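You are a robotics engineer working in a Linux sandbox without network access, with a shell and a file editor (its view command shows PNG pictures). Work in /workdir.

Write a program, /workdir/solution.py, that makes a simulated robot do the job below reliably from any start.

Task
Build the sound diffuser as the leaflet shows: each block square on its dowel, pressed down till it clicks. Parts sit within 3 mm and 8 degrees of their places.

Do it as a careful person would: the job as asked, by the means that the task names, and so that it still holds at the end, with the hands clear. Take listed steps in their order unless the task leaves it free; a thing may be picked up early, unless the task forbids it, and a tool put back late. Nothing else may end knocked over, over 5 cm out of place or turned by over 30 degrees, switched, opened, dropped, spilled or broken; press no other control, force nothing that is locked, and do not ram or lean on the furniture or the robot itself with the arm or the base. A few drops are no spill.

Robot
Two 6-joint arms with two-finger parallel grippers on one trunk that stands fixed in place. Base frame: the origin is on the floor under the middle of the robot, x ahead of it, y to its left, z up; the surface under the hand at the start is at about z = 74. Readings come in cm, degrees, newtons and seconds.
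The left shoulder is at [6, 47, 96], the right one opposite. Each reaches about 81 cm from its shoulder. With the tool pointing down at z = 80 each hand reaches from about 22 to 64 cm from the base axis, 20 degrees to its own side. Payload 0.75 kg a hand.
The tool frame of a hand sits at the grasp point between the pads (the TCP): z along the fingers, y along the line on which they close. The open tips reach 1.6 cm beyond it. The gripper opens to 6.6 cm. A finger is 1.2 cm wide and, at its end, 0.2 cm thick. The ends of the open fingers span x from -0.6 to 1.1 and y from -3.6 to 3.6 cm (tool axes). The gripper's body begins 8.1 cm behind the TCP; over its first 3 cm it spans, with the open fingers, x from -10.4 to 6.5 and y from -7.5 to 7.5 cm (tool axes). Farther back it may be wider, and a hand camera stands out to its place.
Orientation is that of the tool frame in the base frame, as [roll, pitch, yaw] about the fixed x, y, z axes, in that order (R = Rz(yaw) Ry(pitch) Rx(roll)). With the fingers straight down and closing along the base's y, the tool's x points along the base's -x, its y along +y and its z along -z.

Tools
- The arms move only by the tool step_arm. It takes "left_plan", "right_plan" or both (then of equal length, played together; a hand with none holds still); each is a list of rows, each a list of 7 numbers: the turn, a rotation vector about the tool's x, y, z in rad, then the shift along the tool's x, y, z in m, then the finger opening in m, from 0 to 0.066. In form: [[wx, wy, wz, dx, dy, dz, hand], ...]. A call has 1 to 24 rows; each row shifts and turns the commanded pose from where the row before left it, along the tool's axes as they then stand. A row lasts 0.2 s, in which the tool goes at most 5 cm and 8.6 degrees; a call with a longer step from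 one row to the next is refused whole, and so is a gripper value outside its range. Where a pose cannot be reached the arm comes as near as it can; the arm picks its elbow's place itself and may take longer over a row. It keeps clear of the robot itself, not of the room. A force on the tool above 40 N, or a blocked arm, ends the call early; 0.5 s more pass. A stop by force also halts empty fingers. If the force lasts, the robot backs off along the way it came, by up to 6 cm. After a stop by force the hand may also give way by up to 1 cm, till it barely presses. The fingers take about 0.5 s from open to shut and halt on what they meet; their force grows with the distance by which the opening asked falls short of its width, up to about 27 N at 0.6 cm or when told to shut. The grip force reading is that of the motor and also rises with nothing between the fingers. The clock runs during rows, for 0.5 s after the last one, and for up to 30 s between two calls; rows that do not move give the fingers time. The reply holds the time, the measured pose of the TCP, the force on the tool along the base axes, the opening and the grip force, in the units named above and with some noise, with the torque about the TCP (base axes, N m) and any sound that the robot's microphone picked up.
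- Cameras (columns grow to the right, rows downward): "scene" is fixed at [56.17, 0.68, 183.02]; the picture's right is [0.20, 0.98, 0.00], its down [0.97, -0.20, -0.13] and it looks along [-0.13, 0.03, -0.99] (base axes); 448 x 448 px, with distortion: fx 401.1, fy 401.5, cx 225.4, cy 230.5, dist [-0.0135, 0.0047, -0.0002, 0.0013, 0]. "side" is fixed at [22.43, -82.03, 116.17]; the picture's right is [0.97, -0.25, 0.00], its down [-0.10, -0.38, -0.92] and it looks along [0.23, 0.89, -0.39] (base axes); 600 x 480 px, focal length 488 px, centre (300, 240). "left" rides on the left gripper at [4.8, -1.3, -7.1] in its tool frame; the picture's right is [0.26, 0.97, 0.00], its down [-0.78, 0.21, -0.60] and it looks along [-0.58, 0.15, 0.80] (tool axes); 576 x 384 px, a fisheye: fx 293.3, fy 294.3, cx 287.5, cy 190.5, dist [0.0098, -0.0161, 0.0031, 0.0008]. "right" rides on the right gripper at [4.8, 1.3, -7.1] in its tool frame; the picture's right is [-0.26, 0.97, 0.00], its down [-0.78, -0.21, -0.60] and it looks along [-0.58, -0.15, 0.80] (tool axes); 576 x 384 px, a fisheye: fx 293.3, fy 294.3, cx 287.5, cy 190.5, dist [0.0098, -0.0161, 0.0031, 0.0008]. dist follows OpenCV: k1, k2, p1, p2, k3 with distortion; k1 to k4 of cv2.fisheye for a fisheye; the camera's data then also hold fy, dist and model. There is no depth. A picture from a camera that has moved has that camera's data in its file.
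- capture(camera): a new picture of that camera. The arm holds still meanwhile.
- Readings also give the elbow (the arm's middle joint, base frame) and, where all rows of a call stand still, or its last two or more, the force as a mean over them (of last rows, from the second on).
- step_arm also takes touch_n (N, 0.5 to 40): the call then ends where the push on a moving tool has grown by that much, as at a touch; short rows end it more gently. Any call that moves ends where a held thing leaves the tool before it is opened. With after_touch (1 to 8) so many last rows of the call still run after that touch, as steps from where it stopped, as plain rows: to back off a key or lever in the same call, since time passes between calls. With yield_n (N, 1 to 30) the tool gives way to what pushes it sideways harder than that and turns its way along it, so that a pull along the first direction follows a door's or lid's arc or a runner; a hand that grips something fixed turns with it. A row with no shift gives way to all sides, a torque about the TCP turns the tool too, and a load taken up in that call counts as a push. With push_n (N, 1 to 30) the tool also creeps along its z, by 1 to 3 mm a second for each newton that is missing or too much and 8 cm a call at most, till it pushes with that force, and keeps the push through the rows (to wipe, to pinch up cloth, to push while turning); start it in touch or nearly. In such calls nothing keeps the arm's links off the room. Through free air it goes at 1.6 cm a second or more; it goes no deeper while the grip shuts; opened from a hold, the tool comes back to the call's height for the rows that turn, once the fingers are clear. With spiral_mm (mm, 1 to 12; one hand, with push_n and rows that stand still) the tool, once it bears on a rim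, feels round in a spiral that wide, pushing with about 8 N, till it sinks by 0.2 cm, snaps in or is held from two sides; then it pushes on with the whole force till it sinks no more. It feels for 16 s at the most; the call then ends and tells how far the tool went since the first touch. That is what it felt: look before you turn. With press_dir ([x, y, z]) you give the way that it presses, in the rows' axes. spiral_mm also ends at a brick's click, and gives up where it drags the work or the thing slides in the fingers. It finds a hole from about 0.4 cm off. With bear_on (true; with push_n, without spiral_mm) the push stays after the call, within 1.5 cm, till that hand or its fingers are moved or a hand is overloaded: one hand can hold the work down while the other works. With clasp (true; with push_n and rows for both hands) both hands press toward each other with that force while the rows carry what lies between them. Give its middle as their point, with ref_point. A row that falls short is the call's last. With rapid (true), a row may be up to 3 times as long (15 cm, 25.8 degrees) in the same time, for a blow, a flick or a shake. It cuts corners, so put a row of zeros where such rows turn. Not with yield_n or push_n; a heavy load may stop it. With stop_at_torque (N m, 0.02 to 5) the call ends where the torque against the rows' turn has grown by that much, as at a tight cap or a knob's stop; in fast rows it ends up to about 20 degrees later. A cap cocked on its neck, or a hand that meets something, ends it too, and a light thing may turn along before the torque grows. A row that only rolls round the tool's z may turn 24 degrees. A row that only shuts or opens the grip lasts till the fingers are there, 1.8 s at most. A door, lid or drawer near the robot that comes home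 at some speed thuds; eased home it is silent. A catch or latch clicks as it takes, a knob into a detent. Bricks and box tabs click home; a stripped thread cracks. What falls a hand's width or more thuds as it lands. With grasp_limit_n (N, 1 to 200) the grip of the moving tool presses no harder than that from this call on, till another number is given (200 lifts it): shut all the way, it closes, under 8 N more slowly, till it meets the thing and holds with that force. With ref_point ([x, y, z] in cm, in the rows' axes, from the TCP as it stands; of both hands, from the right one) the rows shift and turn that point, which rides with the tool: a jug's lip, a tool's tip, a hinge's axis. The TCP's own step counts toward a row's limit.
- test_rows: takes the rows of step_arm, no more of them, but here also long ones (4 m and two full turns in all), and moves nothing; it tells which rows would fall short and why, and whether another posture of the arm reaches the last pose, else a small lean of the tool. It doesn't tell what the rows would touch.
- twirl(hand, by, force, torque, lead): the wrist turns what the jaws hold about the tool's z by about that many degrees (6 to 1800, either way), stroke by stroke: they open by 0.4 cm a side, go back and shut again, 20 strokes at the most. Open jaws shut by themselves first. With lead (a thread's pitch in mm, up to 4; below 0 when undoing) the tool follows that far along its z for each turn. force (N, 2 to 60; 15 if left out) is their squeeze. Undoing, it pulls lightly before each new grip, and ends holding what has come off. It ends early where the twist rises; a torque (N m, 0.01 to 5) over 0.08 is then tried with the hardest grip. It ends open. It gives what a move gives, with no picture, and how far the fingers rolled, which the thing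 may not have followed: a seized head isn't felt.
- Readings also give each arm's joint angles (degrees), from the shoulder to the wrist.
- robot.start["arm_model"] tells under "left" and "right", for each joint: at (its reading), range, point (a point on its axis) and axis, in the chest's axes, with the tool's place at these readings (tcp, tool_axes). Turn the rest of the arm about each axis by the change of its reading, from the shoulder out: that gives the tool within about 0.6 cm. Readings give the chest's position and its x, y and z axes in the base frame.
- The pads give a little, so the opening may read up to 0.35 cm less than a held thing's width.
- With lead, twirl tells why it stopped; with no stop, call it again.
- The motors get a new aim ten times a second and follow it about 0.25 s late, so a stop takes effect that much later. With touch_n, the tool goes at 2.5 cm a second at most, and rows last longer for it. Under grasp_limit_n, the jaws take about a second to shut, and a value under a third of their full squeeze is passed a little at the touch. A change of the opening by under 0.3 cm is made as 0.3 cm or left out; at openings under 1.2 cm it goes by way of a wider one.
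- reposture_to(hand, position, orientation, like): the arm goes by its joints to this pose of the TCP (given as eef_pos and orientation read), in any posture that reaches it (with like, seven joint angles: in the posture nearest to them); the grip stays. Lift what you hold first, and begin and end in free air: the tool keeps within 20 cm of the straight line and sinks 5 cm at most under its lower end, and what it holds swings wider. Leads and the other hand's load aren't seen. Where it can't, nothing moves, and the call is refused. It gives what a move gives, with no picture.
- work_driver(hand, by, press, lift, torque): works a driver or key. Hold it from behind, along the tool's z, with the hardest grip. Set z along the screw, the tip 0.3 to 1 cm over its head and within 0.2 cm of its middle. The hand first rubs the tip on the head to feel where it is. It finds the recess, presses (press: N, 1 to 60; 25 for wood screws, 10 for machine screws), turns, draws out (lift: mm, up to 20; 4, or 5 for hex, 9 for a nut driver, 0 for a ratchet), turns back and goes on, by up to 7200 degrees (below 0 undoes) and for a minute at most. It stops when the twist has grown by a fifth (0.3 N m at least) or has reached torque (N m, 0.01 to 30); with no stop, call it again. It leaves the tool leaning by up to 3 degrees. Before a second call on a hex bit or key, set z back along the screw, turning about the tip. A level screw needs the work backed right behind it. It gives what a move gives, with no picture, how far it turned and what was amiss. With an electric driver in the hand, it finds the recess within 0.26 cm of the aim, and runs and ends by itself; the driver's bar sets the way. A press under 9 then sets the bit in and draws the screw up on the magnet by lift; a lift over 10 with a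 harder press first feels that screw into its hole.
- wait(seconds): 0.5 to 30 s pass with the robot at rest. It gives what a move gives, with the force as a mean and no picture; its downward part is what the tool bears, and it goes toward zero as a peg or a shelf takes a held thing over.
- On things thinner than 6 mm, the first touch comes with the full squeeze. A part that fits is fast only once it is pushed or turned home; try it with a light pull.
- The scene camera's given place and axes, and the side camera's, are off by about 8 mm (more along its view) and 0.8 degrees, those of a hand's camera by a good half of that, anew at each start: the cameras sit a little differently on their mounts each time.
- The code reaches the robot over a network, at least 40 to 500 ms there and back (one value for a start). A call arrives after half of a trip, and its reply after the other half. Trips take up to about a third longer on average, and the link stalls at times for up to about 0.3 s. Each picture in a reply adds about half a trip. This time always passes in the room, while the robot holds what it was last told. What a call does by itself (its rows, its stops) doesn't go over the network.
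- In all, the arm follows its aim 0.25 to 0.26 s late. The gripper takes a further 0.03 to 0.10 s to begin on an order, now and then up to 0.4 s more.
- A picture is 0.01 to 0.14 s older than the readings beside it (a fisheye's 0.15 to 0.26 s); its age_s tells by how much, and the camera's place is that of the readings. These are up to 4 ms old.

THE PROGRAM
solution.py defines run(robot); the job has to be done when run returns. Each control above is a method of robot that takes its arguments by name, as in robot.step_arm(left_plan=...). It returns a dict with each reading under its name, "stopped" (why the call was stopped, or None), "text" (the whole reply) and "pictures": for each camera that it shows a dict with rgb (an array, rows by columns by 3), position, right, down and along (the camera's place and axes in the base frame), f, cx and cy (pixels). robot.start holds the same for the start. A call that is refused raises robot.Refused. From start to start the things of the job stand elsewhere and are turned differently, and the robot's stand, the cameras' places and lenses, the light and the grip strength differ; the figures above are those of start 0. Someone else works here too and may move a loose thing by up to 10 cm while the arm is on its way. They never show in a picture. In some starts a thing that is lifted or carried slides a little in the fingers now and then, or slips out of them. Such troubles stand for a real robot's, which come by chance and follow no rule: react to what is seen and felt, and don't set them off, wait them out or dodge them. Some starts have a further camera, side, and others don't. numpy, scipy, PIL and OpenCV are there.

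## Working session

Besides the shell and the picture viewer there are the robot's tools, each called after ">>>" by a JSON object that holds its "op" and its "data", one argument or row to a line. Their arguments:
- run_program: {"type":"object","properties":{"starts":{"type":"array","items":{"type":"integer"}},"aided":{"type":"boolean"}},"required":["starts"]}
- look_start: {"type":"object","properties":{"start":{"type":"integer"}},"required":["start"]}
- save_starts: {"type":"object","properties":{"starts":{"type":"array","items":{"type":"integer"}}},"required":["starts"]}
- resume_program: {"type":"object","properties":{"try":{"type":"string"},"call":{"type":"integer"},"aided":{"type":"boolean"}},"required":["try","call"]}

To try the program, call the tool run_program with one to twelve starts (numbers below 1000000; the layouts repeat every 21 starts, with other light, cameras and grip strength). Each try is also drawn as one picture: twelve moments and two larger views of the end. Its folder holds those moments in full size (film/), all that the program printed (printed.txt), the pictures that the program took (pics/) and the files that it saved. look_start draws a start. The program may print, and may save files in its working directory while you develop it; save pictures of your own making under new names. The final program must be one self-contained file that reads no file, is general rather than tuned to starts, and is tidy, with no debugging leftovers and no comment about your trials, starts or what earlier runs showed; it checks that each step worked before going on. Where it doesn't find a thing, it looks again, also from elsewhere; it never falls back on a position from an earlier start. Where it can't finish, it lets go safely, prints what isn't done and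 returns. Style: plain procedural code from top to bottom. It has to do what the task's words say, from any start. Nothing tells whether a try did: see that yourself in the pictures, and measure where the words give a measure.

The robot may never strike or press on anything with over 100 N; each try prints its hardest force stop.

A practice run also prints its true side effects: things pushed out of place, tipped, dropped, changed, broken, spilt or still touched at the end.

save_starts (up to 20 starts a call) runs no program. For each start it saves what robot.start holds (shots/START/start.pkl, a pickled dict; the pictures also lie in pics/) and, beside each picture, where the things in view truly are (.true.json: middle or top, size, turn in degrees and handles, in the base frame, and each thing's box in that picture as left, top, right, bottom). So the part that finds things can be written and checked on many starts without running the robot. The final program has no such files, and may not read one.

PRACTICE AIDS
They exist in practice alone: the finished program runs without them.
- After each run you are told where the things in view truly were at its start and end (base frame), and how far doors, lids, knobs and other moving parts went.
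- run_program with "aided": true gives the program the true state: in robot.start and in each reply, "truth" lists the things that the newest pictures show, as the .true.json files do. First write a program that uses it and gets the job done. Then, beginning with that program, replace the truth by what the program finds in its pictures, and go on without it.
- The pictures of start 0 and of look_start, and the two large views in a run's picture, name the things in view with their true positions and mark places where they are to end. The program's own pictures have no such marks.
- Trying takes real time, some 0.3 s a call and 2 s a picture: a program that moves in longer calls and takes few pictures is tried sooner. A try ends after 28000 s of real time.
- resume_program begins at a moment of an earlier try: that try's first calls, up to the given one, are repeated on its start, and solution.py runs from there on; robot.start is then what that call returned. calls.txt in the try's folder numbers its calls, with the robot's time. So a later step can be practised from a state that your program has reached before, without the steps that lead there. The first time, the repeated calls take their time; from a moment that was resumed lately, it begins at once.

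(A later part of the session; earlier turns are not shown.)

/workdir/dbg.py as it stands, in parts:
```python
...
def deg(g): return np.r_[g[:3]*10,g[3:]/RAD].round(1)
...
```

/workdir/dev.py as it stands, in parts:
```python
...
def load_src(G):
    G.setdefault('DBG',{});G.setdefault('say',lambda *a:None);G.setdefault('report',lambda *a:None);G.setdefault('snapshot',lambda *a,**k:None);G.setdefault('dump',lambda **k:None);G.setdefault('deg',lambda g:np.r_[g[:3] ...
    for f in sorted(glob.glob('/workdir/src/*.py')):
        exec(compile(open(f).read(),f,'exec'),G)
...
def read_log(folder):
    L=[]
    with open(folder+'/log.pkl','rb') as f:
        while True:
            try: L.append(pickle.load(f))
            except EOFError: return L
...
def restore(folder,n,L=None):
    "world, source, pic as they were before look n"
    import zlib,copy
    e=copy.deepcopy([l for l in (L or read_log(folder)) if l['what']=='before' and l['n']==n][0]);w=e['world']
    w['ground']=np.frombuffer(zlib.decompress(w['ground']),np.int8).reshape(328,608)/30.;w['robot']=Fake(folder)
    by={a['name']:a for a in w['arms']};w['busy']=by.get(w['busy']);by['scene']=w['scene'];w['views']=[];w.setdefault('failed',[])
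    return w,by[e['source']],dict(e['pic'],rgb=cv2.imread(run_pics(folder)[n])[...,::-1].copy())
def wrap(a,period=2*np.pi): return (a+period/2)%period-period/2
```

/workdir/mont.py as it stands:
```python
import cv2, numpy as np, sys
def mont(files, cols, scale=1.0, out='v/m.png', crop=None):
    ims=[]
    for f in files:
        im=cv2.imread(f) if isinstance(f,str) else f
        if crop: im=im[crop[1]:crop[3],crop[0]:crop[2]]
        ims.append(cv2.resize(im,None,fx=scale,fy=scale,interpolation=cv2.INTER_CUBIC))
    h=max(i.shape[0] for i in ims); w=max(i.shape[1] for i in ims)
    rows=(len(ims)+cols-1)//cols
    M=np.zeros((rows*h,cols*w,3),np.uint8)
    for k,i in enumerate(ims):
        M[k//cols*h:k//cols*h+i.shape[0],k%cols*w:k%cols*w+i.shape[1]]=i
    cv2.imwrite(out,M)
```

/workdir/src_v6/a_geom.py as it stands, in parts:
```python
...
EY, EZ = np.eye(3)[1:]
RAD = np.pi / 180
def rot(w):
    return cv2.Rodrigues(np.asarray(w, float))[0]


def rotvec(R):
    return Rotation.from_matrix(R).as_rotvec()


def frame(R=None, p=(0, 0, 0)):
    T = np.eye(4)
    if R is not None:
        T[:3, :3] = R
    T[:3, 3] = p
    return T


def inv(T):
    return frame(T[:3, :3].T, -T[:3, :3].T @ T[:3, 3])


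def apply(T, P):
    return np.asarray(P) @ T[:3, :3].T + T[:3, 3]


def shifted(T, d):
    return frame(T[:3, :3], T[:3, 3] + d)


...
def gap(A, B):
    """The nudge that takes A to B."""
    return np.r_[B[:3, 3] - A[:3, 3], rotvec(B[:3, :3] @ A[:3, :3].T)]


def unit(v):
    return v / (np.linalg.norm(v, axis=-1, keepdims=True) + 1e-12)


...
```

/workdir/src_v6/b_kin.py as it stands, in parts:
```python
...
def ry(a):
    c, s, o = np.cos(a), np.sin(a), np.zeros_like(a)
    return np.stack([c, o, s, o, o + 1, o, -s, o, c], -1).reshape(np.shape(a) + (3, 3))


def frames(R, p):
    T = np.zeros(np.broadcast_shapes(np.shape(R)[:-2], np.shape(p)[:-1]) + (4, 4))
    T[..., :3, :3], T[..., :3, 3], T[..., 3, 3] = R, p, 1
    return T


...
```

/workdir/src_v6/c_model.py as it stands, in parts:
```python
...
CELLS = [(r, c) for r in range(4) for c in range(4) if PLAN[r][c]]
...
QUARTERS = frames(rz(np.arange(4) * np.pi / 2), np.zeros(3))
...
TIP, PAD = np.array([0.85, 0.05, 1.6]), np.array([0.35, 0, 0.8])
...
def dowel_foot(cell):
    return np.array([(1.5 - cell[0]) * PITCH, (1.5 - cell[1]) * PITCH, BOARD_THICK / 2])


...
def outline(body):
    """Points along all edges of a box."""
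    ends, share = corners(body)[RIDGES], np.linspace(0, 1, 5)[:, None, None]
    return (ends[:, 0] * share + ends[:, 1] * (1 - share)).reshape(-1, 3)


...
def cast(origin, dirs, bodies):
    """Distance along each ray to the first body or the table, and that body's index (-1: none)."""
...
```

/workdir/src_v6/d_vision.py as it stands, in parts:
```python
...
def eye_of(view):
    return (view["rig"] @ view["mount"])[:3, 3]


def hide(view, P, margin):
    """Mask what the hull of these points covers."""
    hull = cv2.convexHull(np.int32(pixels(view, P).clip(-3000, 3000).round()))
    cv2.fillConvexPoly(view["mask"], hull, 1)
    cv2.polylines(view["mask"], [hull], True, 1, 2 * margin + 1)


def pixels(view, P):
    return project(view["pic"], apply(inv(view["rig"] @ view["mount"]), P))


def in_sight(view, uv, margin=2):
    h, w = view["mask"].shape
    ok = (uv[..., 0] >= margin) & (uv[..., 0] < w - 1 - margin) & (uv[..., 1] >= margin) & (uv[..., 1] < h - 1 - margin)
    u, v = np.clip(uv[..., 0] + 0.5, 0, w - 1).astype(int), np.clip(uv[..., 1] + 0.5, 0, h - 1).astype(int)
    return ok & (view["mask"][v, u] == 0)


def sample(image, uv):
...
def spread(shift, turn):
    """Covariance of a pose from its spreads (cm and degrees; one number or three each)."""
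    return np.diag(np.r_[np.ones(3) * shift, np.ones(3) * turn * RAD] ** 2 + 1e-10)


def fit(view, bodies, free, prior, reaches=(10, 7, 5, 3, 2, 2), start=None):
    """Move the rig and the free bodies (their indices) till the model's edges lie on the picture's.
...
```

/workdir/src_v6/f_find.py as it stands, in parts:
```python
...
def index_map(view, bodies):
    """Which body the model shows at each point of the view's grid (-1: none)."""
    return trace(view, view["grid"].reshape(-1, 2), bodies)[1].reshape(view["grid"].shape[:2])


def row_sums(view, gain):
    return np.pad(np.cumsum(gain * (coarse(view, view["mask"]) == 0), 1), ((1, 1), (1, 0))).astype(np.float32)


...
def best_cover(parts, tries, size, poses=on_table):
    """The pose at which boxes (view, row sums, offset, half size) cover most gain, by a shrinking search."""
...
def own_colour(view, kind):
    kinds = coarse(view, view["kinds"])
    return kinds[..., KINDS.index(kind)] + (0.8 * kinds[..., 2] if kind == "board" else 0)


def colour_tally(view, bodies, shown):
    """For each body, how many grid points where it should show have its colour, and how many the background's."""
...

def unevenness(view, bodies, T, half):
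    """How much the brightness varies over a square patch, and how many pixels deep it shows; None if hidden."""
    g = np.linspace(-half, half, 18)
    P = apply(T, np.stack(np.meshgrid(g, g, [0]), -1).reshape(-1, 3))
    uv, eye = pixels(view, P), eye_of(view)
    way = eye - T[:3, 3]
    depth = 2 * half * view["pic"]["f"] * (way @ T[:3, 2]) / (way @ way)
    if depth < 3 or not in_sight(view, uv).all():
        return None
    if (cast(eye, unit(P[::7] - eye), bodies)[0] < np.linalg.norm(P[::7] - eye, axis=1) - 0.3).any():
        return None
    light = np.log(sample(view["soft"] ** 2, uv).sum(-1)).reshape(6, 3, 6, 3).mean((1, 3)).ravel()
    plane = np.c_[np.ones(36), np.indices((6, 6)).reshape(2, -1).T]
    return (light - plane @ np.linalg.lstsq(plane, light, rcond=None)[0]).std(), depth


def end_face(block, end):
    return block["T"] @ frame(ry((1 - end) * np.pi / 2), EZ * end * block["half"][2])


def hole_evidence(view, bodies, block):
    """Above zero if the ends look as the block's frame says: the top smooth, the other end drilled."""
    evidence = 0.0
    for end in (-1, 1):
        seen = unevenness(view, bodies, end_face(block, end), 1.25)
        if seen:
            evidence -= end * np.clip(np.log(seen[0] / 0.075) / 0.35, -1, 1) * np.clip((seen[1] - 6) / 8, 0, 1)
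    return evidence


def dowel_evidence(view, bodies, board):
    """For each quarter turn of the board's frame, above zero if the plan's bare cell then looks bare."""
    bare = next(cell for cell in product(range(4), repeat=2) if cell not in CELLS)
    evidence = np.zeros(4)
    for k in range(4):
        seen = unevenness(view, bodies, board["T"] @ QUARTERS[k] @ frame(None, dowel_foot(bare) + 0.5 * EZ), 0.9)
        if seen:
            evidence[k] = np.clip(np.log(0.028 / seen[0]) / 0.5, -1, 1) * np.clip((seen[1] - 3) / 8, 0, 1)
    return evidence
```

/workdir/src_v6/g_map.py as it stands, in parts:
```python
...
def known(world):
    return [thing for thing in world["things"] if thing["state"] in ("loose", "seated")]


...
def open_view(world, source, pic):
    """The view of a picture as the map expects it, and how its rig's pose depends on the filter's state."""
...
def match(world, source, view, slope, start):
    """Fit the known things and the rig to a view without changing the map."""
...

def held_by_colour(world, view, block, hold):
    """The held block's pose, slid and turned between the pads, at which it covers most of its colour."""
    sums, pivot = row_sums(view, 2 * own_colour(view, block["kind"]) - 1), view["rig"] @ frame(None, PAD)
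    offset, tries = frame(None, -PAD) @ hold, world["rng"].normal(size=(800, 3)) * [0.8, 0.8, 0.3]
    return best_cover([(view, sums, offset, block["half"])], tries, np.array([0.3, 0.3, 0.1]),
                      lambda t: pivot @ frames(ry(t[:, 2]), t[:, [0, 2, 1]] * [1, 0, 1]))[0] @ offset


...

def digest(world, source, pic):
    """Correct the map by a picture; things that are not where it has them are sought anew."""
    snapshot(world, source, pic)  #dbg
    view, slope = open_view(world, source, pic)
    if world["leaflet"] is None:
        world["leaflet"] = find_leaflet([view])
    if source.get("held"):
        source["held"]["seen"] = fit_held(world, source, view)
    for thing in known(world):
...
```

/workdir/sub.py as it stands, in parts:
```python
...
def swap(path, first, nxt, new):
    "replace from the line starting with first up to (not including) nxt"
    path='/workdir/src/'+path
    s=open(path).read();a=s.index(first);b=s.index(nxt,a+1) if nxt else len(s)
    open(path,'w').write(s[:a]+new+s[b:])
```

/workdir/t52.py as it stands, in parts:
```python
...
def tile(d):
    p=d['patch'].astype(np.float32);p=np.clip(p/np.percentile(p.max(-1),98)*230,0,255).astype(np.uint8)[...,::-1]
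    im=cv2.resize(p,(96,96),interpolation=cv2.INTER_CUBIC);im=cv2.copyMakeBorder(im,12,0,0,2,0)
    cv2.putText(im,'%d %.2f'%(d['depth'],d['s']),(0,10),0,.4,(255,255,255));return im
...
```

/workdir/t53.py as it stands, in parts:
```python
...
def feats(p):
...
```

```bash
cd /workdir && cat > t54.py <<'E'
from t52 import *
import t53
for d in D: d['m']=t53.feats(d['patch'])['minc'];d['th']=np.clip(.0026*d['depth'],.02,.045);d['e']=np.clip(np.log(d['m']/d['th'])/.35,-1,1)*np.clip((d['depth']-6)/8,0,1)*(1 if d['hole'] else -1);d['eo']=np.clip(np.log(d['s']/.075)/.35,-1,1)*np.clip((d['depth']-6)/8,0,1)*(1 if d['hole'] else -1)
print(np.mean([d['e'] for d in D]),np.mean([d['eo'] for d in D]))
S=sorted([d for d in D if d['depth']>9],key=lambda d:d['e']/np.clip((d['depth']-6)/8,0,1))[:64]
for d in S: d['s']=d['m']*10
print([(d['hole'],round(d['e'],1)) for d in S])
cv2.imwrite('v/a.png',np.vstack([np.hstack([tile(d) for d in S[k:k+16]]) for k in range(0,64,16)]))
E
python3 t54.py | sed 's/np.float64//g'
```

```text
906 1583 0.0684326710816777 0.032217308907138344
0.7268784442583639 0.6646853504464516
[(False, (-1.0)), (False, (-0.9)), (False, (-0.9)), (False, (-1.0)), (False, (-1.0)), (False, (-1.0)), (True, (-1.0)), (False, (-1.0)), (False, (-1.0)), (True, (-0.9)), (False, (-0.7)), (True, (-0.3)), (True, (-0.3)), (False, (-0.2)), (False, (-0.0)), (True, (-0.0)), (True, (-0.0)), (True, (-0.0)), (True, (-0.0)), (False, (-0.0)), (True, (0.0)), (True, (0.1)), (True, (0.2)), (True, (0.2)), (True, (0.1)), (False, (0.1)), (True, (0.2)), (True, (0.1)), (True, (0.3)), (True, (0.3)), (False, (0.2)), (False, (0.3)), (True, (0.3)), (True, (0.4)), (True, (0.4)), (True, (0.5)), (True, (0.5)), (False, (0.5)), (True, (0.5)), (True, (0.6)), (False, (0.3)), (True, (0.3)), (True, (0.6)), (False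, (0.4)), (False, (0.3)), (False, (0.5)), (False, (0.6)), (True, (0.7)), (True, (0.6)), (False, (0.6)), (False, (0.5)), (True, (0.4)), (False, (0.4)), (True, (0.7)), (False, (0.5)), (True, (0.8)), (True, (0.7)), (False, (0.4)), (False, (0.3)), (True, (0.4)), (False, (0.6)), (False, (0.5)), (True, (0.4)), (False, (0.3))]
```

View /workdir/v/a.png

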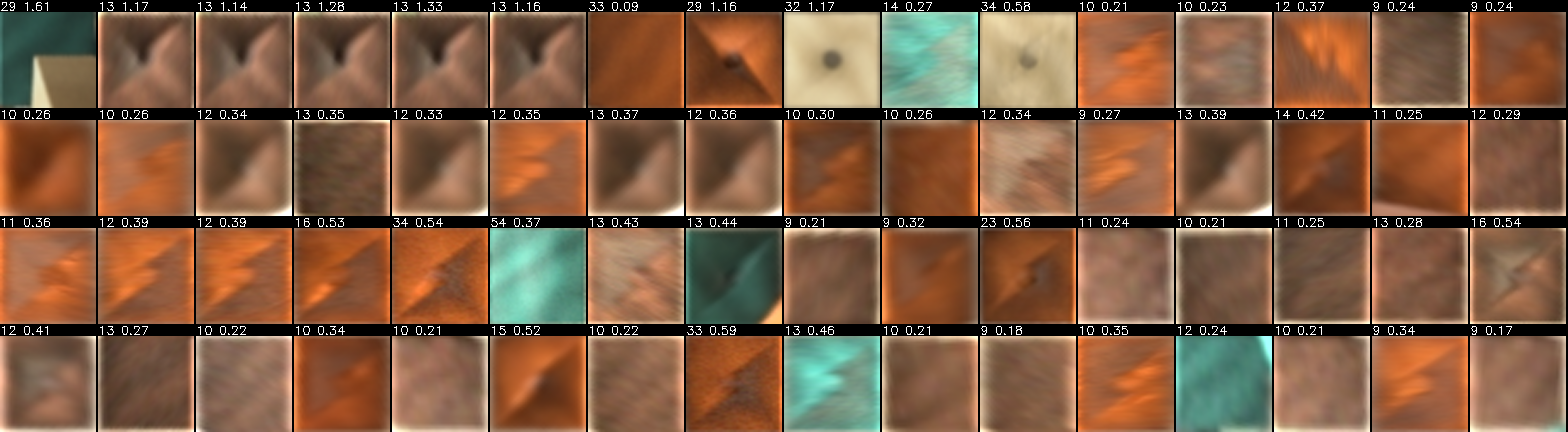

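```bash
cd /workdir && cat > t55.py <<'E'
# yaw of seated blocks against the board, by the program's own map at the end
from dev import *
import sys
load_src(globals())
for F in sys.argv[1:]:
    L=[l for l in read_log(F) if l['what']=='look'];th=L[-1]['things'];B=th[0]['T']
    s=[]
    for t in th[1:]:
        if t['cell']:
            y=np.degrees(wrap(rotvec(B[:3,:3].T@t['T'][:3,:3])[2],np.pi/2));d=apply(inv(B),t['T'][:3,3])[:2]-dowel_foot(t['cell'])[:2]
            s.append((abs(y),'%s%s %.1f (%.1fmm)'%(t['kind'][0],t['cell'],y,10*np.hypot(*d))))
    print(F[5:],' | '.join(x[1] for x in sorted(s,reverse=True)[:4]))
E
python3 t55.py runs/019_* runs/022_*; ls runs/022_start216 | grep -v "^k"; grep -n "FETCH\|line up\|level\|press\|coax\|no click" runs/022_start216/out.txt | head -50 | cut -c1-200
```

```text
019_start200 c(3, 2) 1.9 (1.2mm) | b(0, 2) 1.3 (0.3mm) | o(1, 0) 0.7 (0.8mm) | o(0, 3) -0.7 (0.5mm)
019_start201 c(0, 1) -1.2 (0.2mm) | b(0, 2) 0.8 (0.4mm) | t(3, 1) -0.7 (0.1mm) | o(2, 1) 0.7 (0.3mm)
019_start202 b(0, 2) 1.9 (0.4mm) | c(3, 0) -0.8 (1.5mm) | o(1, 0) -0.6 (1.0mm) | o(2, 1) -0.5 (0.1mm)
019_start203 b(1, 1) -1.0 (0.7mm) | o(0, 3) -0.7 (0.6mm) | c(3, 0) 0.5 (0.5mm) | o(2, 1) 0.4 (0.3mm)
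019_start204 o(1, 0) -1.1 (0.5mm) | o(3, 3) -0.9 (0.7mm) | t(1, 3) 0.5 (0.9mm) | t(2, 2) -0.5 (0.5mm)
019_start205 t(1, 3) 0.6 (0.2mm) | b(1, 1) 0.5 (0.2mm) | o(0, 3) 0.5 (0.4mm) | b(2, 0) 0.5 (0.1mm)
019_start206 o(3, 3) -1.0 (0.3mm) | b(0, 2) 0.9 (0.7mm) | c(2, 3) 0.6 (0.4mm) | t(2, 2) -0.5 (0.2mm)
019_start207 t(2, 2) -1.5 (0.8mm) | c(2, 3) 1.2 (0.8mm) | t(1, 3) -1.1 (0.9mm) | b(0, 2) -0.7 (0.3mm)
019_start208 o(3, 3) -1.5 (0.9mm) | t(2, 2) -1.0 (0.6mm) | o(1, 0) -0.5 (0.7mm) | t(0, 0) -0.5 (0.4mm)
019_start209 b(0, 2) 1.6 (0.6mm) | c(0, 1) -1.2 (0.5mm) | t(0, 0) -0.9 (0.8mm) | o(0, 3) -0.8 (0.3mm)
019_start210 c(3, 2) 1.0 (0.3mm) | o(0, 3) 0.8 (0.8mm) | t(3, 1) -0.7 (0.2mm) | b(1, 1) 0.7 (0.5mm)
019_start211 o(3, 3) 1.5 (0.8mm) | o(2, 1) 1.0 (0.3mm) | t(0, 0) -0.8 (0.8mm) | b(2, 0) 0.6 (0.6mm)
022_start212 o(1, 0) 3.8 (1.8mm) | o(0, 3) 0.9 (1.9mm) | c(0, 1) 0.7 (1.0mm) | o(3, 3) 0.6 (1.0mm)
022_start213 o(3, 3) 0.8 (0.2mm) | c(0, 1) -0.7 (0.8mm) | t(0, 0) -0.6 (0.6mm) | b(2, 0) 0.6 (0.4mm)
022_start214 t(0, 0) -0.6 (0.8mm) | o(3, 3) 0.6 (0.2mm) | t(3, 1) -0.6 (0.1mm) | t(1, 3) -0.5 (0.7mm)
022_start215 c(3, 0) -0.8 (1.5mm) | c(0, 1) 0.5 (1.5mm)
022_start216 c(3, 2) 5.6 (0.3mm) | b(1, 1) 1.6 (0.3mm) | t(1, 3) -0.9 (0.2mm) | t(0, 0) -0.8 (0.6mm)
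022_start217 b(2, 0) 0.6 (0.2mm) | o(1, 0) -0.6 (0.3mm) | t(2, 2) -0.6 (0.6mm) | c(0, 1) -0.6 (0.2mm)
022_start218 o(3, 3) -1.4 (0.2mm) | o(0, 3) -1.1 (0.3mm) | c(0, 1) 0.9 (0.5mm) | b(0, 2) -0.9 (0.3mm)
022_start219 o(2, 1) -1.3 (0.1mm) | b(1, 1) -0.9 (0.6mm) | o(1, 0) -0.6 (0.4mm) | o(0, 3) 0.6 (0.3mm)
022_start220 o(0, 3) -1.0 (0.3mm) | b(1, 1) 0.8 (0.3mm) | b(2, 0) 0.4 (0.3mm) | c(3, 0) -0.4 (0.3mm)
022_start221 o(3, 3) -1.1 (0.5mm) | c(0, 1) 0.8 (0.1mm) | o(1, 0) -0.7 (0.7mm) | o(2, 1) -0.6 (0.2mm)
022_start222 o(2, 1) -1.2 (0.2mm) | t(3, 1) -1.2 (0.3mm) | t(0, 0) -0.6 (0.6mm) | o(0, 3) -0.6 (0.5mm)
022_start223 o(3, 3) -1.8 (0.3mm) | o(1, 0) -1.5 (0.5mm) | c(0, 1) -0.8 (0.5mm) | b(0, 2) 0.7 (0.7mm)
calls.txt
film
film.png
log.pkl
out.txt
pics
printed.txt
solution.py
27:  FETCH (0, 1) cream [33.98 31.25 75.25] [-0. -0.  1.] cost 3.3 left grip [-0.   -0.01  0.87] [ 0.    0.41 -0.91] [-0.   -0.91 -0.41] onward 3.2 clock 41.6
48:    line up 1.3 [0. 0. 0.] read [-1.66  2.92 17.91] seen [-1.66  3.41 17.48] turn [-0.6 -1.  -0.3] [ 6.2 -5.5 -2.8]
57:    line up 1.3 [0. 0. 0.] read [-1.38  2.09 18.31] seen [-1.47  2.06 18.79] turn [-0.5 -0.2  0. ] [ 6.9 -5.4 -1.8]
61:    line up 1.3 [0. 0. 0.] read [ 1.59 -0.33 22.22] seen [ 1.17 -0.   21.65] turn [ 0.2  0.3 -0.2] [ 0.3 -0.6  1.7]
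62:    level 1.3 foot [ 1.16 -2.52 13.77] [-0.7  1.2  9.8] False 0
63:    coax 6 [ 1.16 -2.45 13.77] [ 0.5 -0.7  8.8]
64:    coax 9 [ 1.39 -2.54 13.9 ] [ 0.2 -0.6 12.5]
68:    line up 1.3 [0. 0. 0.] read [ 1.25 -3.11 19.66] seen [ 0.51 -2.57 19.18] turn [-0.1 -0.4 -0.1] [ 1.4 -1.5 -3.7]
72:    line up 1.3 [0. 0. 0.] read [-1.46  0.02 18.66] seen [-1.35  0.02 18.45] turn [ 0.1 -0.1  0.2] [ 6.3 -5.8 -2.1]
73:    level 1.3 foot [-0.92  0.7   5.34] [-4.7  5.   0.7] True 1
75:    press 8 z 77.27 [ 5.4 -4.3 13.2] 1
78:  FETCH (2, 3) cream [31.98 12.24 75.25] [-0. -0.  1.] cost 3.3 left grip [0.   0.01 0.87] [-0.   -0.41 -0.91] [ 0.    0.91 -0.41] onward 3.2 clock 88.7
100:    line up 1.3 [0. 0. 0.] read [-1.35  0.57 16.28] seen [-1.57  0.51 16.21] turn [-0.2 -0.4  0. ] [-5.7  4.8  0.6]
109:    line up 1.3 [0. 0. 0.] read [-0.55 -0.   19.23] seen [ 0.16  0.51 19.43] turn [-0.4 -0.4 -0.2] [ 2.3 -1.8 -3.6]
110:    level 1.3 foot [ 1.39 -1.74  7.79] [0.  0.8 1.8] True 0
112:    press 8 z 77.10 [ 8.  -7.4 13.3] 1
115:  FETCH (3, 2) cream [59.68 -9.89 75.25] [-0.  0.  1.] cost 4.0 right grip [-0.   -0.65  0.79] [ 0.    0.41 -0.91] [0.   0.91 0.41] onward 3.0 clock 124.8
137:    line up 2.5 [-0.35  0.35 -0.  ] read [ 0.72  1.13 33.02] seen [ 0.76  1.1  33.33] turn [-0.1  0.1  0.2] [2.9 4.5 0. ]
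138:    level 2.5 foot [-0.36  1.1  19.  ] [1.8 2.1 1.1] True 0
142:    line up 1.3 [0. 0. 0.] read [-0.36  1.1  19.  ] seen [-0.83  1.12 18.72] turn [-0.2  0.3 -0.1] [1.8 2.1 1.1]
143:    level 1.3 foot [0.72 0.11 7.15] [2.2 1.7 3.1] True 0
144:    press 8 z 77.36 [ 6.7  8.3 13.2] 0
145:    press 14 z 77.28 [ 1.6  2.4 15.8] 0
146:    press 20 z 77.03 [ 0.4  2.6 24.3] 0
151:    no click [-0.62 -1.44 -0.06]
157:    press 12 z 79.30 [ 3.7  5.5 15.2] 1
159:  FETCH (3, 0) cream [ 31.32 -17.62  75.25] [0. 0. 1.] cost 5.4 left grip [ 0.17 -0.    1.06] [-0.57  0.   -0.82] [ 0.82 -0.   -0.57] onward 3.0 clock 190.5
182:    line up 1.3 [0. 0. 0.] read [ 0.35 -0.7  20.86] seen [ 1.26 -0.19 20.77] turn [-0.1  0.4 -0. ] [-2.1  0.8  1.1]
183:    level 1.3 foot [0.15 0.48 4.96] [-3.9  1.6  0.6] True 0
184:    press 8 z 77.34 [ 0.9 -1.2 12.8] 0
186:    press 14 z 77.22 [ 1.4 -0.8 20.5] 1
195:  FETCH (0, 3) orange [37.31 23.38 76.  ] [-1.   -0.03 -0.  ] cost 3.1 left grip [-0.32  0.    0.81] [ 0.71  0.   -0.71] [-0.71  0.   -0.71] onward 2.1 clock 243.7
211:    line up 1.3 [0. 0. 0.] read [-1.49  1.51 15.71] seen [-1.71  1.93 15.5 ] turn [-0.9 -0.5  0.1] [ 4.9 -7.1 -3.9]
215:    line up 1.3 [0. 0. 0.] read [-0.18  2.09 15.96] seen [-0.52  2.57 15.46] turn [-0.5 -0.5  0. ] [ 5.5 -7.8 -3.5]
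219:    line up 1.3 [0. 0. 0.] read [-0.58 -0.11 19.46] seen [-0.87 -0.4  19.64] turn [ 0.1 -0.  -0. ] [-0.2 -1.7  0.9]
220:    level 1.3 foot [-0.59  1.23  3.72] [-0.5  0.9  1.5] True 0
222:    press 8 z 78.53 [ 3.  -4.7 12.8] 1
225:  FETCH (3, 3) orange [29.2  -2.06 76.  ] [-0.97  0.24  0.  ] cost 5.9 right grip [ 0.8  -0.    0.35] [-1.  0.  0.] [-0.  0. -1.] onward 0.1 clock 282.4
244:  FETCH (3, 3) orange [ 32.05 -38.78  76.  ] [0.66 0.75 0.  ] cost 1.9 right grip [ 0.32 -0.    2.26] [-0.71  0.   -0.71] [ 0.71 -0.   -0.71] onward 0.1 clock 313.7
260:    line up 2.5 [-1.42 -1.38  0.  ] read [ 0.81 -0.42 32.29] seen [ 0.47 -0.94 31.51] turn [ 0.  -0.2  0. ] [1.4 1.1 1.1]
261:    level 2.5 foot [-1.63 -2.06 17.54] [-1.1 -1.1  0.8] True 0
265:    line up 1.3 [0. 0. 0.] read [-1.63 -2.06 17.54] seen [-0.83 -1.83 17.9 ] turn [ 0.3 -0.   0.3] [-1.1 -1.1  0.8]
269:    line up 1.3 [0. 0. 0.] read [-1.95 -0.07 19.36] seen [-2.03 -1.82 17.22] turn [ 0.7 -0.5  0.2] [ 0.3  0.4 -2.7]
273:    line up 1.3 [0. 0. 0.] read [-3.53 -0.33 19.88] seen [-2.98 -0.03 20.37] turn [ 0.4 -0.5 -0.3] [-1.5 -0.5 -2.5]
274:    level 1.3 foot [0.59 0.72 8.08] [-1.4 -0.6  1.3] True 0
275:    press 8 z 80.62 [ 4.1  2.6 11.9] 0
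276:    press 14 z 80.61 [ 4.2  3.1 18.5] 0
278:    press 20 z 80.43 [ 3.7  5.6 21.9] 1
281:  FETCH (1, 0) orange [62.41 41.29 76.  ] [0.17 0.98 0.  ] cost 5.9 left grip [ 0.8  -0.    0.35] [-1.  0.  0.] [-0.  0. -1.] onward 0.0 clock 353.6
301:  FETCH (1, 0) orange [34.12 26.02 76.  ] [-0.56 -0.83 -0.  ] cost 1.8 left grip [ 0.32 -0.    0.81] [-0.71  0.   -0.71] [ 0.71 -0.   -0.71] onward 0.0 clock 389.6
```

```bash
cd /workdir && sed -n 143,160p runs/022_start216/out.txt | cut -c1-200; python3 - <<'E'
from dev import *
load_src(globals())
L=[l for l in read_log('runs/022_start216') if l['what']=='look'];last=None
for l in L:
    th=l['things'];B=th[0]['T']
    for t in th[1:]:
        if t['cell']==(3,2):
            y=np.degrees(wrap(rotvec(B[:3,:3].T@t['T'][:3,:3])[2],np.pi/2))
            if last is None or abs(y-last)>.5: print(l['n'],l['source'],round(y,1),t['home']);last=y
E
```

```text
    level 1.3 foot [0.72 0.11 7.15] [2.2 1.7 3.1] True 0
    press 8 z 77.36 [ 6.7  8.3 13.2] 0
    press 14 z 77.28 [ 1.6  2.4 15.8] 0
    press 20 z 77.03 [ 0.4  2.6 24.3] 0
        held 0 3 67.0 19.0 2175.0 0.0
        held 0 0 64.0 64.0 2149.0 0.0
      [34] right known 15 right 3 vague [12] wrong [] sup 89/114
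    hold change [-2.2  0.1 -0.9  0.6  1.  -0.9] True ((64.0, 64.0), 2149.0, 0.0) width 3.94
    no click [-0.62 -1.44 -0.06]
      [35] right known 16 right 6 vague [] wrong [] sup 271/291
      [36] scene known 16 right 11 vague [] wrong [] sup 184/199
      travel right [41.    4.51 81.44] k 2 len 47 risk 0.1 fault 0.00 goal [  58.19   52.03   56.75   -7.05   52.75 -164.23]
      [37] right known 16 right 6 vague [] wrong [] sup 310/333
      ['heard: snap']
    press 12 z 79.30 [ 3.7  5.5 15.2] 1
      [38] scene known 16 right 11 vague [] wrong [] sup 188/197
  FETCH (3, 0) cream [ 31.32 -17.62  75.25] [0. 0. 1.] cost 5.4 left grip [ 0.17 -0.    1.06] [-0.57  0.   -0.82] [ 0.82 -0.   -0.57] onward 3.0 clock 190.5
      travel right [ 26. -50. 105.] k 2 len 88 risk 0.0 fault 0.00 goal [ -7.42 -29.4  120.07  -1.66  89.12  -6.93]
35 right 5.4 False
```

```bash
cd /workdir && cat sub.py && cat build.py drops.py
```

```text
def sub(path, old, new, count=1):
    path='/workdir/src/'+path
    s=open(path).read()
    assert s.count(old)>=1, (path, old[:60])
    assert count!=1 or s.count(old)==1, (path, 'many', old[:60])
    open(path,'w').write(s.replace(old,new))
def swap(path, first, nxt, new):
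    "replace from the line starting with first up to (not including) nxt"
    path='/workdir/src/'+path
    s=open(path).read();a=s.index(first);b=s.index(nxt,a+1) if nxt else len(s)
    open(path,'w').write(s[:a]+new+s[b:])
import sys,glob
args=sys.argv[1:];final='--final' in args
text=''.join(open(f).read() for f in sorted(glob.glob('/workdir/src/*.py')))
if final: text=''.join(l for l in text.splitlines(True) if not l.rstrip().endswith('#dbg'))
else: text+='\n\n'+open('/workdir/dbg.py').read()
for f in args:
    if not f.startswith('--'): text+='\n\n'+open(f).read()
open('/workdir/solution.py','w').write(text)
compile(text,'solution.py','exec')
# practice only: let the held block go at random moments to exercise the recovery
_send=send
DROP={'rng':None,'n':0}
def send(arm,poses):
    if DROP['rng'] is None: DROP['rng']=np.random.default_rng(int(abs(arm['robot'].start['left_eef_pos'][2])*1000))
    r=DROP['rng']
    lifted=arm['held'] and corners(dict(arm['held'],T=held_pose(arm)))[:,2].min()>TABLE+1.5
    if lifted and arm['opening']<arm['held']['span'] and DROP['n']<DROP_MAX and r.random()<(DROP_P if len(poses)>6 else DROP_P/40):
        k=int(r.integers(1,len(poses)+1));DROP['n']+=1
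        _send(arm,poses[:k])
        say('DROP',arm['held']['kind'],'row',k,'of',len(poses),held_pose(arm)[:3,3],DBG.get('clock'))
        o=arm['opening'];set_fingers(arm,o+2.6);set_fingers(arm,o);_send(arm,[arm['aim']])
        raise Setback('injected drop')
    return _send(arm,poses)
DROP_P,DROP_MAX=0.16,7
```

```bash
cd /workdir && cat > ed1.py <<'E'
from sub import *
# holes
swap('f_find.py','def unevenness','def end_face','''def patch_cells(view, bodies, T, half, n):
    """The brightness in n by n cells of a square patch (None if it is hidden), and how many pixels deep it shows."""
    g = np.linspace(-half, half, 3 * n)
    P = apply(T, np.stack(np.meshgrid(g, g, [0]), -1).reshape(-1, 3))
    uv, eye = pixels(view, P), eye_of(view)
    way = eye - T[:3, 3]
    depth = 2 * half * view["pic"]["f"] * (way @ T[:3, 2]) / (way @ way)
    if depth < 3 or not in_sight(view, uv).all():
        return None, depth
    if (cast(eye, unit(P[::7] - eye), bodies)[0] < np.linalg.norm(P[::7] - eye, axis=1) - 0.3).any():
        return None, depth
    return np.log(sample(view["soft"] ** 2, uv).sum(-1)).reshape(n, 3, n, 3).mean((1, 3)), depth


''')
swap('f_find.py','def hole_evidence',None,'''def hole_evidence(view, bodies, block):
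    """Above zero if the ends look as the block's frame says: the top plain, the other end drilled.

    Round a hole the brightness changes every way; along the edge of a shadow it changes one way only."""
    evidence = 0.0
    for end in (-1, 1):
        cells, depth = patch_cells(view, bodies, end_face(block, end), 0.96, 8)
        if cells is not None:
            slopes = [(cells[1:, 1:] - cells[:-1, :-1]).ravel(), (cells[1:, :-1] - cells[:-1, 1:]).ravel()]
            least = np.sqrt(np.linalg.eigvalsh(np.cov(slopes))[0] / 2 + 1e-9) / np.clip(0.0034 * depth, 0.02, 0.044)
            evidence -= end * np.clip(np.log(least) / 0.35, -1, 1) * np.clip((depth - 4.6) / 6, 0, 1)
    return evidence


def dowel_evidence(view, bodies, board):
    """For each quarter turn of the board's frame, above zero if the plan's bare cell then looks bare."""
    bare = next(cell for cell in product(range(4), repeat=2) if cell not in CELLS)
    evidence, plane = np.zeros(4), np.c_[np.ones(36), np.indices((6, 6)).reshape(2, -1).T]
    for k, T in enumerate(board["T"] @ QUARTERS @ frame(None, dowel_foot(bare) + 0.5 * EZ)):
        cells, depth = patch_cells(view, bodies, T, 0.9, 6)
        if cells is not None:
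            uneven = (cells.ravel() - plane @ np.linalg.lstsq(plane, cells.ravel(), rcond=None)[0]).std()
            evidence[k] = np.clip(np.log(0.028 / (uneven + 1e-6)) / 0.5, -1, 1) * np.clip((depth - 3) / 8, 0, 1)
    return evidence
''')
# held block
swap('g_map.py','def held_by_colour','def digest','''def held_guesses(world, view, block, hold):
    """Poses at which the held block may be, the likeliest first, with the edge search's reaches and the play between
    block and pads: as before, slid down, not quite flat on the pads, or slid and turned to cover its colour."""
    rig, reaches = view["rig"], (14, 10, 7, 4, 3, 2, 2)
    yield rig @ hold, reaches[3:], 1
    for slide in (0, 0.7, 1.4, 2.1, 2.8):
        yield shifted(rig @ hold, -slide * rig[:3, :3] @ (rig[2, :3] * [1, 0, 1])), reaches, 1
    yield rig @ hold, reaches, 5
    alike = index_map(view, [thing for thing in known(world) if thing["kind"] == block["kind"]]) >= 0
    gain = np.minimum(2 * own_colour(view, block["kind"]) - 1, ~alike)
    pivot, offset = rig @ frame(None, PAD), frame(None, -PAD) @ hold
    part = (view, row_sums(view, gain), offset, block["half"])
    for turn in np.array([0, 12, -12, 24, -24, 36, -36, 48, -48]) * RAD:
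        tries = world["rng"].normal(size=(300, 3)) * [1.5, 1.5, 0] + [0, 0, turn]
        yield best_cover([part], tries, np.array([0.4, 0.4, 0.02]),
                         lambda t: pivot @ frames(ry(t[:, 2]), t[:, [0, 2, 1]] * [1, 0, 1]))[0] @ offset, reaches, 1


def fit_held(world, arm, view):
    """Find how the held block sits in the fingers, and mask it; tells whether it is there."""
    block, rig = arm["held"], view["rig"]
    hold = block["hold"]
    if block["askew"]:
        hide(view, outline(dict(block, T=rig @ hold, half=block["half"] + 0.7)), 4)
        view['held'] = (0, 0, 0, None)  #dbg
        return False
    across = hold[:3, np.abs(hold[1, :3]).argmax()]
    hold = frame(rot(np.cross(across * np.sign(across[1]), EY)) @ hold[:3, :3], hold[:3, 3] * [1, 0, 1])
    axes = block_diag(rig[:3, :3], rig[:3, :3])
    best, others = (0.5, None), [dict(thing) for thing in known(world)]
    for start, reaches, play in held_guesses(world, view, block, hold):
        prior = axes @ spread([0.25, 0.04 * play, 0.25], [0.6 * play, 3, 0.6 * play]) @ axes.T
        model = others + [dict(block, T=start)]
        sought, found = fit(view, model, [len(others)], block_diag(np.zeros((6, 6)), prior), reaches)[2][-1]
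        own, other = colour_tally(view, model, index_map(view, model))[-1]
        change = np.linalg.norm(gap(rig @ hold, model[-1]["T"]).reshape(2, 3), axis=1)
        support = found / (sought + 6) - 0.3 * min(other / (own + 1), 1) - change @ [0.01, 0.15]
        say('        held %d/%d' % (found, sought), own, other, deg(gap(hold, inv(rig) @ model[-1]['T'])), '%.2f' % support)  #dbg
        if support > best[0]:
            best = (support + 0.03, inv(rig) @ model[-1]["T"])
            view['held'] = ((sought, found), own, other, view.get('edges'))  #dbg
        if support > 0.81:
            break
    view.setdefault('held', ((sought, found), own, other, view.get('edges')))  #dbg
    if best[1] is not None:
        block["hold"] = best[1]
    hide(view, outline(dict(block, T=rig @ block["hold"])), 4)
    return best[1] is not None


''')
E
python3 ed1.py && cat > t56.py <<'E'
# refit held looks with low support or large change
from dev import *
import re,time,sys
out=[]
say=lambda *a: out.append(a)
load_src(globals())
rows=[]
for f in sorted(glob.glob('runs/01[689]_*/out.txt')+glob.glob('runs/02[0-9]*/out.txt')):
    k=0
    for l in open(f):
        m=re.match(r'\s+\[(\d+)\]',l)
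        if m: n=int(m.group(1))
        m=re.search(r'hold change \[(.*?)\] (True|False) \(\(([\d.]+), ([\d.]+)\), ([\d.]+), ([\d.]+)\) width ([\d.]+)',l)
        if not m: continue
        v=np.array(m.group(1).split(),float)
        if (float(m.group(4))/(float(m.group(3))+10)<.68 or np.linalg.norm(v[:3])>9 or abs(v[3:]).max()>6) and float(m.group(7))>3:
            k+=1
            if k<6 or k%20==0: rows.append((f[:-8],n,'%s/%s'%(m.group(4)[:-2],m.group(3)[:-2]),v))
last=None
for F,n,was,v in rows:
    if F!=last: L=read_log(F);last=F
    w,arm,pic=restore(F,n,L);out.clear()
    for t in w['things']: t.setdefault('level',True)
    h0=arm['held']['hold'];view,_=open_view(w,arm,pic);t0=time.time();ok=fit_held(w,arm,view);H=arm['held']['hold']
    S=[a for a in out if 'held' in str(a[0])];sc=[float(a[-1]) for a in S];k=int(np.argmax(sc))
    print(F[5:8]+F[-4:],n,arm['held']['kind'][0],'was',was,v[[0,2,4]],'| now',ok,'n',len(S),'#%d'%k,S[k][0].split()[1],S[k][-1],deg(gap(h0,H))[[0,2,4]],'%.1fs'%(time.time()-t0))
E
time python3 t56.py
```

```text
016t109 164 b was 55/76 [ 0.4  1.3 -1. ] | now True n 16 #6 60/76 0.73 [0.3 0.4 0.8] 1.5s
016t109 165 b was 50/75 [ 0.   0.4 -0.6] | now True n 16 #6 52/76 0.63 [ 0.   0.4 -0.6] 1.6s
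016t109 166 b was 49/76 [-0.1 -0.4  0.5] | now True n 16 #6 43/52 0.73 [-0.3 -1.   1.6] 1.5s
016t109 167 b was 53/76 [ 0.   0.1 -0.1] | now True n 7 #6 48/52 0.82 [ 0.  -0.6  0.9] 0.6s
016t109 168 b was 48/76 [-0.   0.1 -0.1] | now True n 16 #1 49/76 0.60 [-0.   0.1 -0.1] 1.5s
016t112 93 t was 45/64 [3.6 0.1 5.6] | now True n 16 #6 75/86 0.80 [ 1.2  0.8 -0.3] 1.5s
016t112 94 t was 43/65 [ 0.8 -0.5  1.7] | now True n 7 #6 82/85 0.88 [-2.4  0.7 -6. ] 0.6s
016t112 129 t was 63/88 [ 0.1  0.7 -0.8] | now True n 7 #6 64/71 0.82 [0.2 0.8 1.1] 0.7s
016t112 130 t was 65/89 [0.  0.1 0. ] | now True n 7 #6 65/71 0.84 [0.1 0.1 1.7] 0.6s
016t112 167 b was 90/90 [-14.   15.3  -0.1] | now True n 3 #2 90/90 0.91 [-14.   15.3  -0.1] 0.3s
016t114 13 c was 65/91 [ 0.5 -0.3 -0.4] | now True n 16 #6 66/91 0.68 [ 0.5 -0.3 -0.4] 1.6s
016t114 98 t was 39/48 [ 0.  -0.   0.1] | now True n 16 #6 41/48 0.75 [-0.1 -0.  -0.1] 1.5s
016t115 158 b was 60/81 [-0.9  1.1 -3.6] | now True n 7 #6 58/58 0.90 [ 0.4  0.2 -0.4] 0.6s
016t115 159 b was 39/83 [0. 0. 0.] | now True n 7 #6 57/59 0.86 [0.9 0.2 3. ] 0.6s
016t116 54 o was 96/98 [-1.3 -0.2 -6.6] | now True n 7 #6 70/79 0.82 [-1.   0.4  0.2] 0.6s
016t116 182 b was 57/88 [ 0.4 -0.7 -0.8] | now True n 16 #0 57/88 0.60 [ 0.4 -0.7 -0.8] 1.5s
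016t117 139 t was 60/81 [-0.8  0.7 -1.5] | now True n 16 #6 72/82 0.81 [ 0.2  0.  -0.7] 1.5s
018t123 135 t was 35/89 [0. 0. 0.] | now True n 16 #8 65/83 0.68 [ 2.5 38.1 -2.1] 1.5s
018t127 13 c was 47/80 [-4.  14.  32.4] | now False n 16 #12 49/80 0.47 [0. 0. 0.] 1.5s
018t127 14 c was 51/81 [ 0.1 -0.3 -1.2] | now True n 7 #6 73/80 0.84 [ 0.1 -0.2 -1.5] 0.6s
018t127 15 c was 55/81 [ 0.1 -0.1 -0.1] | now True n 7 #6 71/80 0.82 [ 0.1  0.  -0.4] 0.6s
018t127 24 c was 69/73 [-8.5 19.4 33.6] | now True n 16 #10 70/72 0.79 [-8.6 19.6 33.5] 1.5s
018t127 50 o was 86/86 [ 0.2 24.2 -0.3] | now True n 4 #3 86/86 0.91 [ 0.2 24.2 -0.3] 0.4s
018t129 99 o was 58/89 [  3.   28.4 -11.6] | now False n 16 #12 39/85 0.31 [0. 0. 0.] 1.5s
018t129 186 b was 36/58 [0.3 0.2 0.7] | now True n 7 #6 60/60 0.89 [-2.6  1.8 -4.3] 0.6s
018t132 21 c was 62/87 [-0.3  0.9  0.6] | now True n 16 #6 67/86 0.72 [-0.4  1.3 -0.4] 1.5s
018t132 22 c was 65/87 [ 0.1 -0.2  0.4] | now True n 16 #6 68/87 0.73 [ 0.1 -0.2  0.3] 1.5s
018t132 51 c was 100/103 [13.   8.8 -9.5] | now True n 8 #7 100/103 0.88 [13.   8.8 -9.5] 0.7s
018t132 68 c was 67/89 [ 0.5 -0.5  0.2] | now True n 16 #0 67/89 0.70 [ 0.5 -0.5  0.2] 1.5s
018t133 21 c was 83/83 [ 3.2 10.1 -6.2] | now True n 3 #2 83/83 0.91 [ 3.2 10.1 -6.2] 0.3s
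018t133 187 b was 51/68 [0.2 0.1 0.6] | now True n 16 #1 51/68 0.68 [0.2 0.1 0.6] 1.5s
018t133 188 b was 48/69 [ 0.3 -0.1  0.7] | now True n 16 #7 52/68 0.70 [ 0.2 -0.2  0.2] 1.5s
018t133 189 b was 49/68 [-0.2  0.1 -0.4] | now True n 16 #7 53/68 0.71 [-0.3 -0.  -0.9] 1.5s
018t133 191 b was 52/67 [ 0.4 -0.1  0.6] | now True n 16 #6 57/70 0.74 [-1.  -0.8 -1.4] 1.5s
019t200 27 c was 19/45 [0. 0. 0.] | now True n 1 #0 50/51 0.88 [ 0.  -0.   0.3] 0.1s
019t200 31 c was 18/45 [0. 0. 0.] | now True n 3 #2 47/51 0.82 [ 0.1 -0.2 -0.3] 0.2s
019t200 32 c was 42/52 [ 0.1 -0.1 -0.2] | now True n 1 #0 50/52 0.86 [ 0.1 -0.2 -0.2] 0.1s
019t200 122 t was 62/82 [-0.1  0.2  0.3] | now True n 9 #8 63/69 0.82 [0.9 0.6 5.9] 0.8s
019t201 14 c was 58/76 [ 0.2 -0.2 -0. ] | now True n 16 #6 60/77 0.72 [ 0.2 -0.2 -0. ] 1.5s
019t201 21 c was 66/94 [ 0.1 -0.  -0.3] | now True n 7 #6 88/94 0.87 [-0.1  0.3 -0.2] 0.6s
019t201 178 b was 47/66 [-0.1  0.3  0.4] | now True n 16 #6 49/64 0.70 [-0.   0.4  0.8] 1.5s
019t202 138 t was 62/83 [-0.1  0.2  0.5] | now True n 16 #8 69/80 0.80 [-0.1  0.3  1.1] 1.5s
019t203 121 t was 78/80 [ 2.3  9.7 -1.6] | now True n 3 #2 78/80 0.89 [ 2.3  9.7 -1.6] 0.3s
019t208 59 o was 76/76 [-17.4  17.6  -0.8] | now True n 4 #3 76/76 0.90 [-17.4  17.6  -0.8] 0.3s
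019t208 176 b was 89/89 [ 1.5 15.2 -0.5] | now True n 4 #3 89/89 0.92 [ 1.5 15.2 -0.5] 0.3s
019t209 95 t was 47/63 [ 0.4  1.  -4.3] | now True n 7 #6 62/62 0.90 [ 2.2  0.6 -0. ] 0.6s
019t209 96 t was 44/64 [-0.8  0.5 -1.7] | now True n 7 #6 62/62 0.90 [1.6 0.2 3.4] 0.6s
019t209 97 t was 50/64 [0.4 0.1 0.5] | now True n 7 #6 62/62 0.89 [ 2.1 -0.3  4.6] 0.6s
019t209 98 t was 48/64 [ 0.1 -0.1  0.2] | now True n 7 #6 62/62 0.90 [ 1.9 -0.4  4.4] 0.6s
019t211 57 o was 52/53 [-17.3  17.8   0. ] | now True n 4 #3 52/53 0.85 [-17.3  17.8   0. ] 0.3s
019t211 109 t was 110/111 [ 0.5 21.9  0.5] | now True n 3 #2 110/111 0.92 [ 0.5 21.9  0.5] 0.3sTraceback (most recent call last):
  File "/workdir/t56.py", line 22, in <module>
    w,arm,pic=restore(F,n,L);out.clear()
              ~~~~~~~^^^^^^^
  File "/workdir/dev.py", line 64, in restore
    w['ground']=np.frombuffer(zlib.decompress(w['ground']),np.int8).reshape(328,608)/30.;w['robot']=Fake(folder)
                                                                                                    ~~~~^^^^^^^^
  File "/workdir/dev.py", line 59, in __init__
    def __init__(s,folder): s.start={'pictures':{c:load_pic(folder+'/pics/000_%s.png'%c) for c in('scene','left','right')}}
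                                                   ~~~~~~~~^^^^^^^^^^^^^^^^^^^^^^^^^^^^^
  File "/workdir/dev.py", line 57, in load_pic
    p=json.load(open(f[:-4]+'.json'));p['rgb']=cv2.imread(f)[...,::-1].copy();return p
                ~~~~^^^^^^^^^^^^^^^^
FileNotFoundError: [Errno 2] No such file or directory: 'runs/020_start128/pics/000_scene.json'

real	1m1.516s
user	1m0.654s
sys	0m0.791s
```

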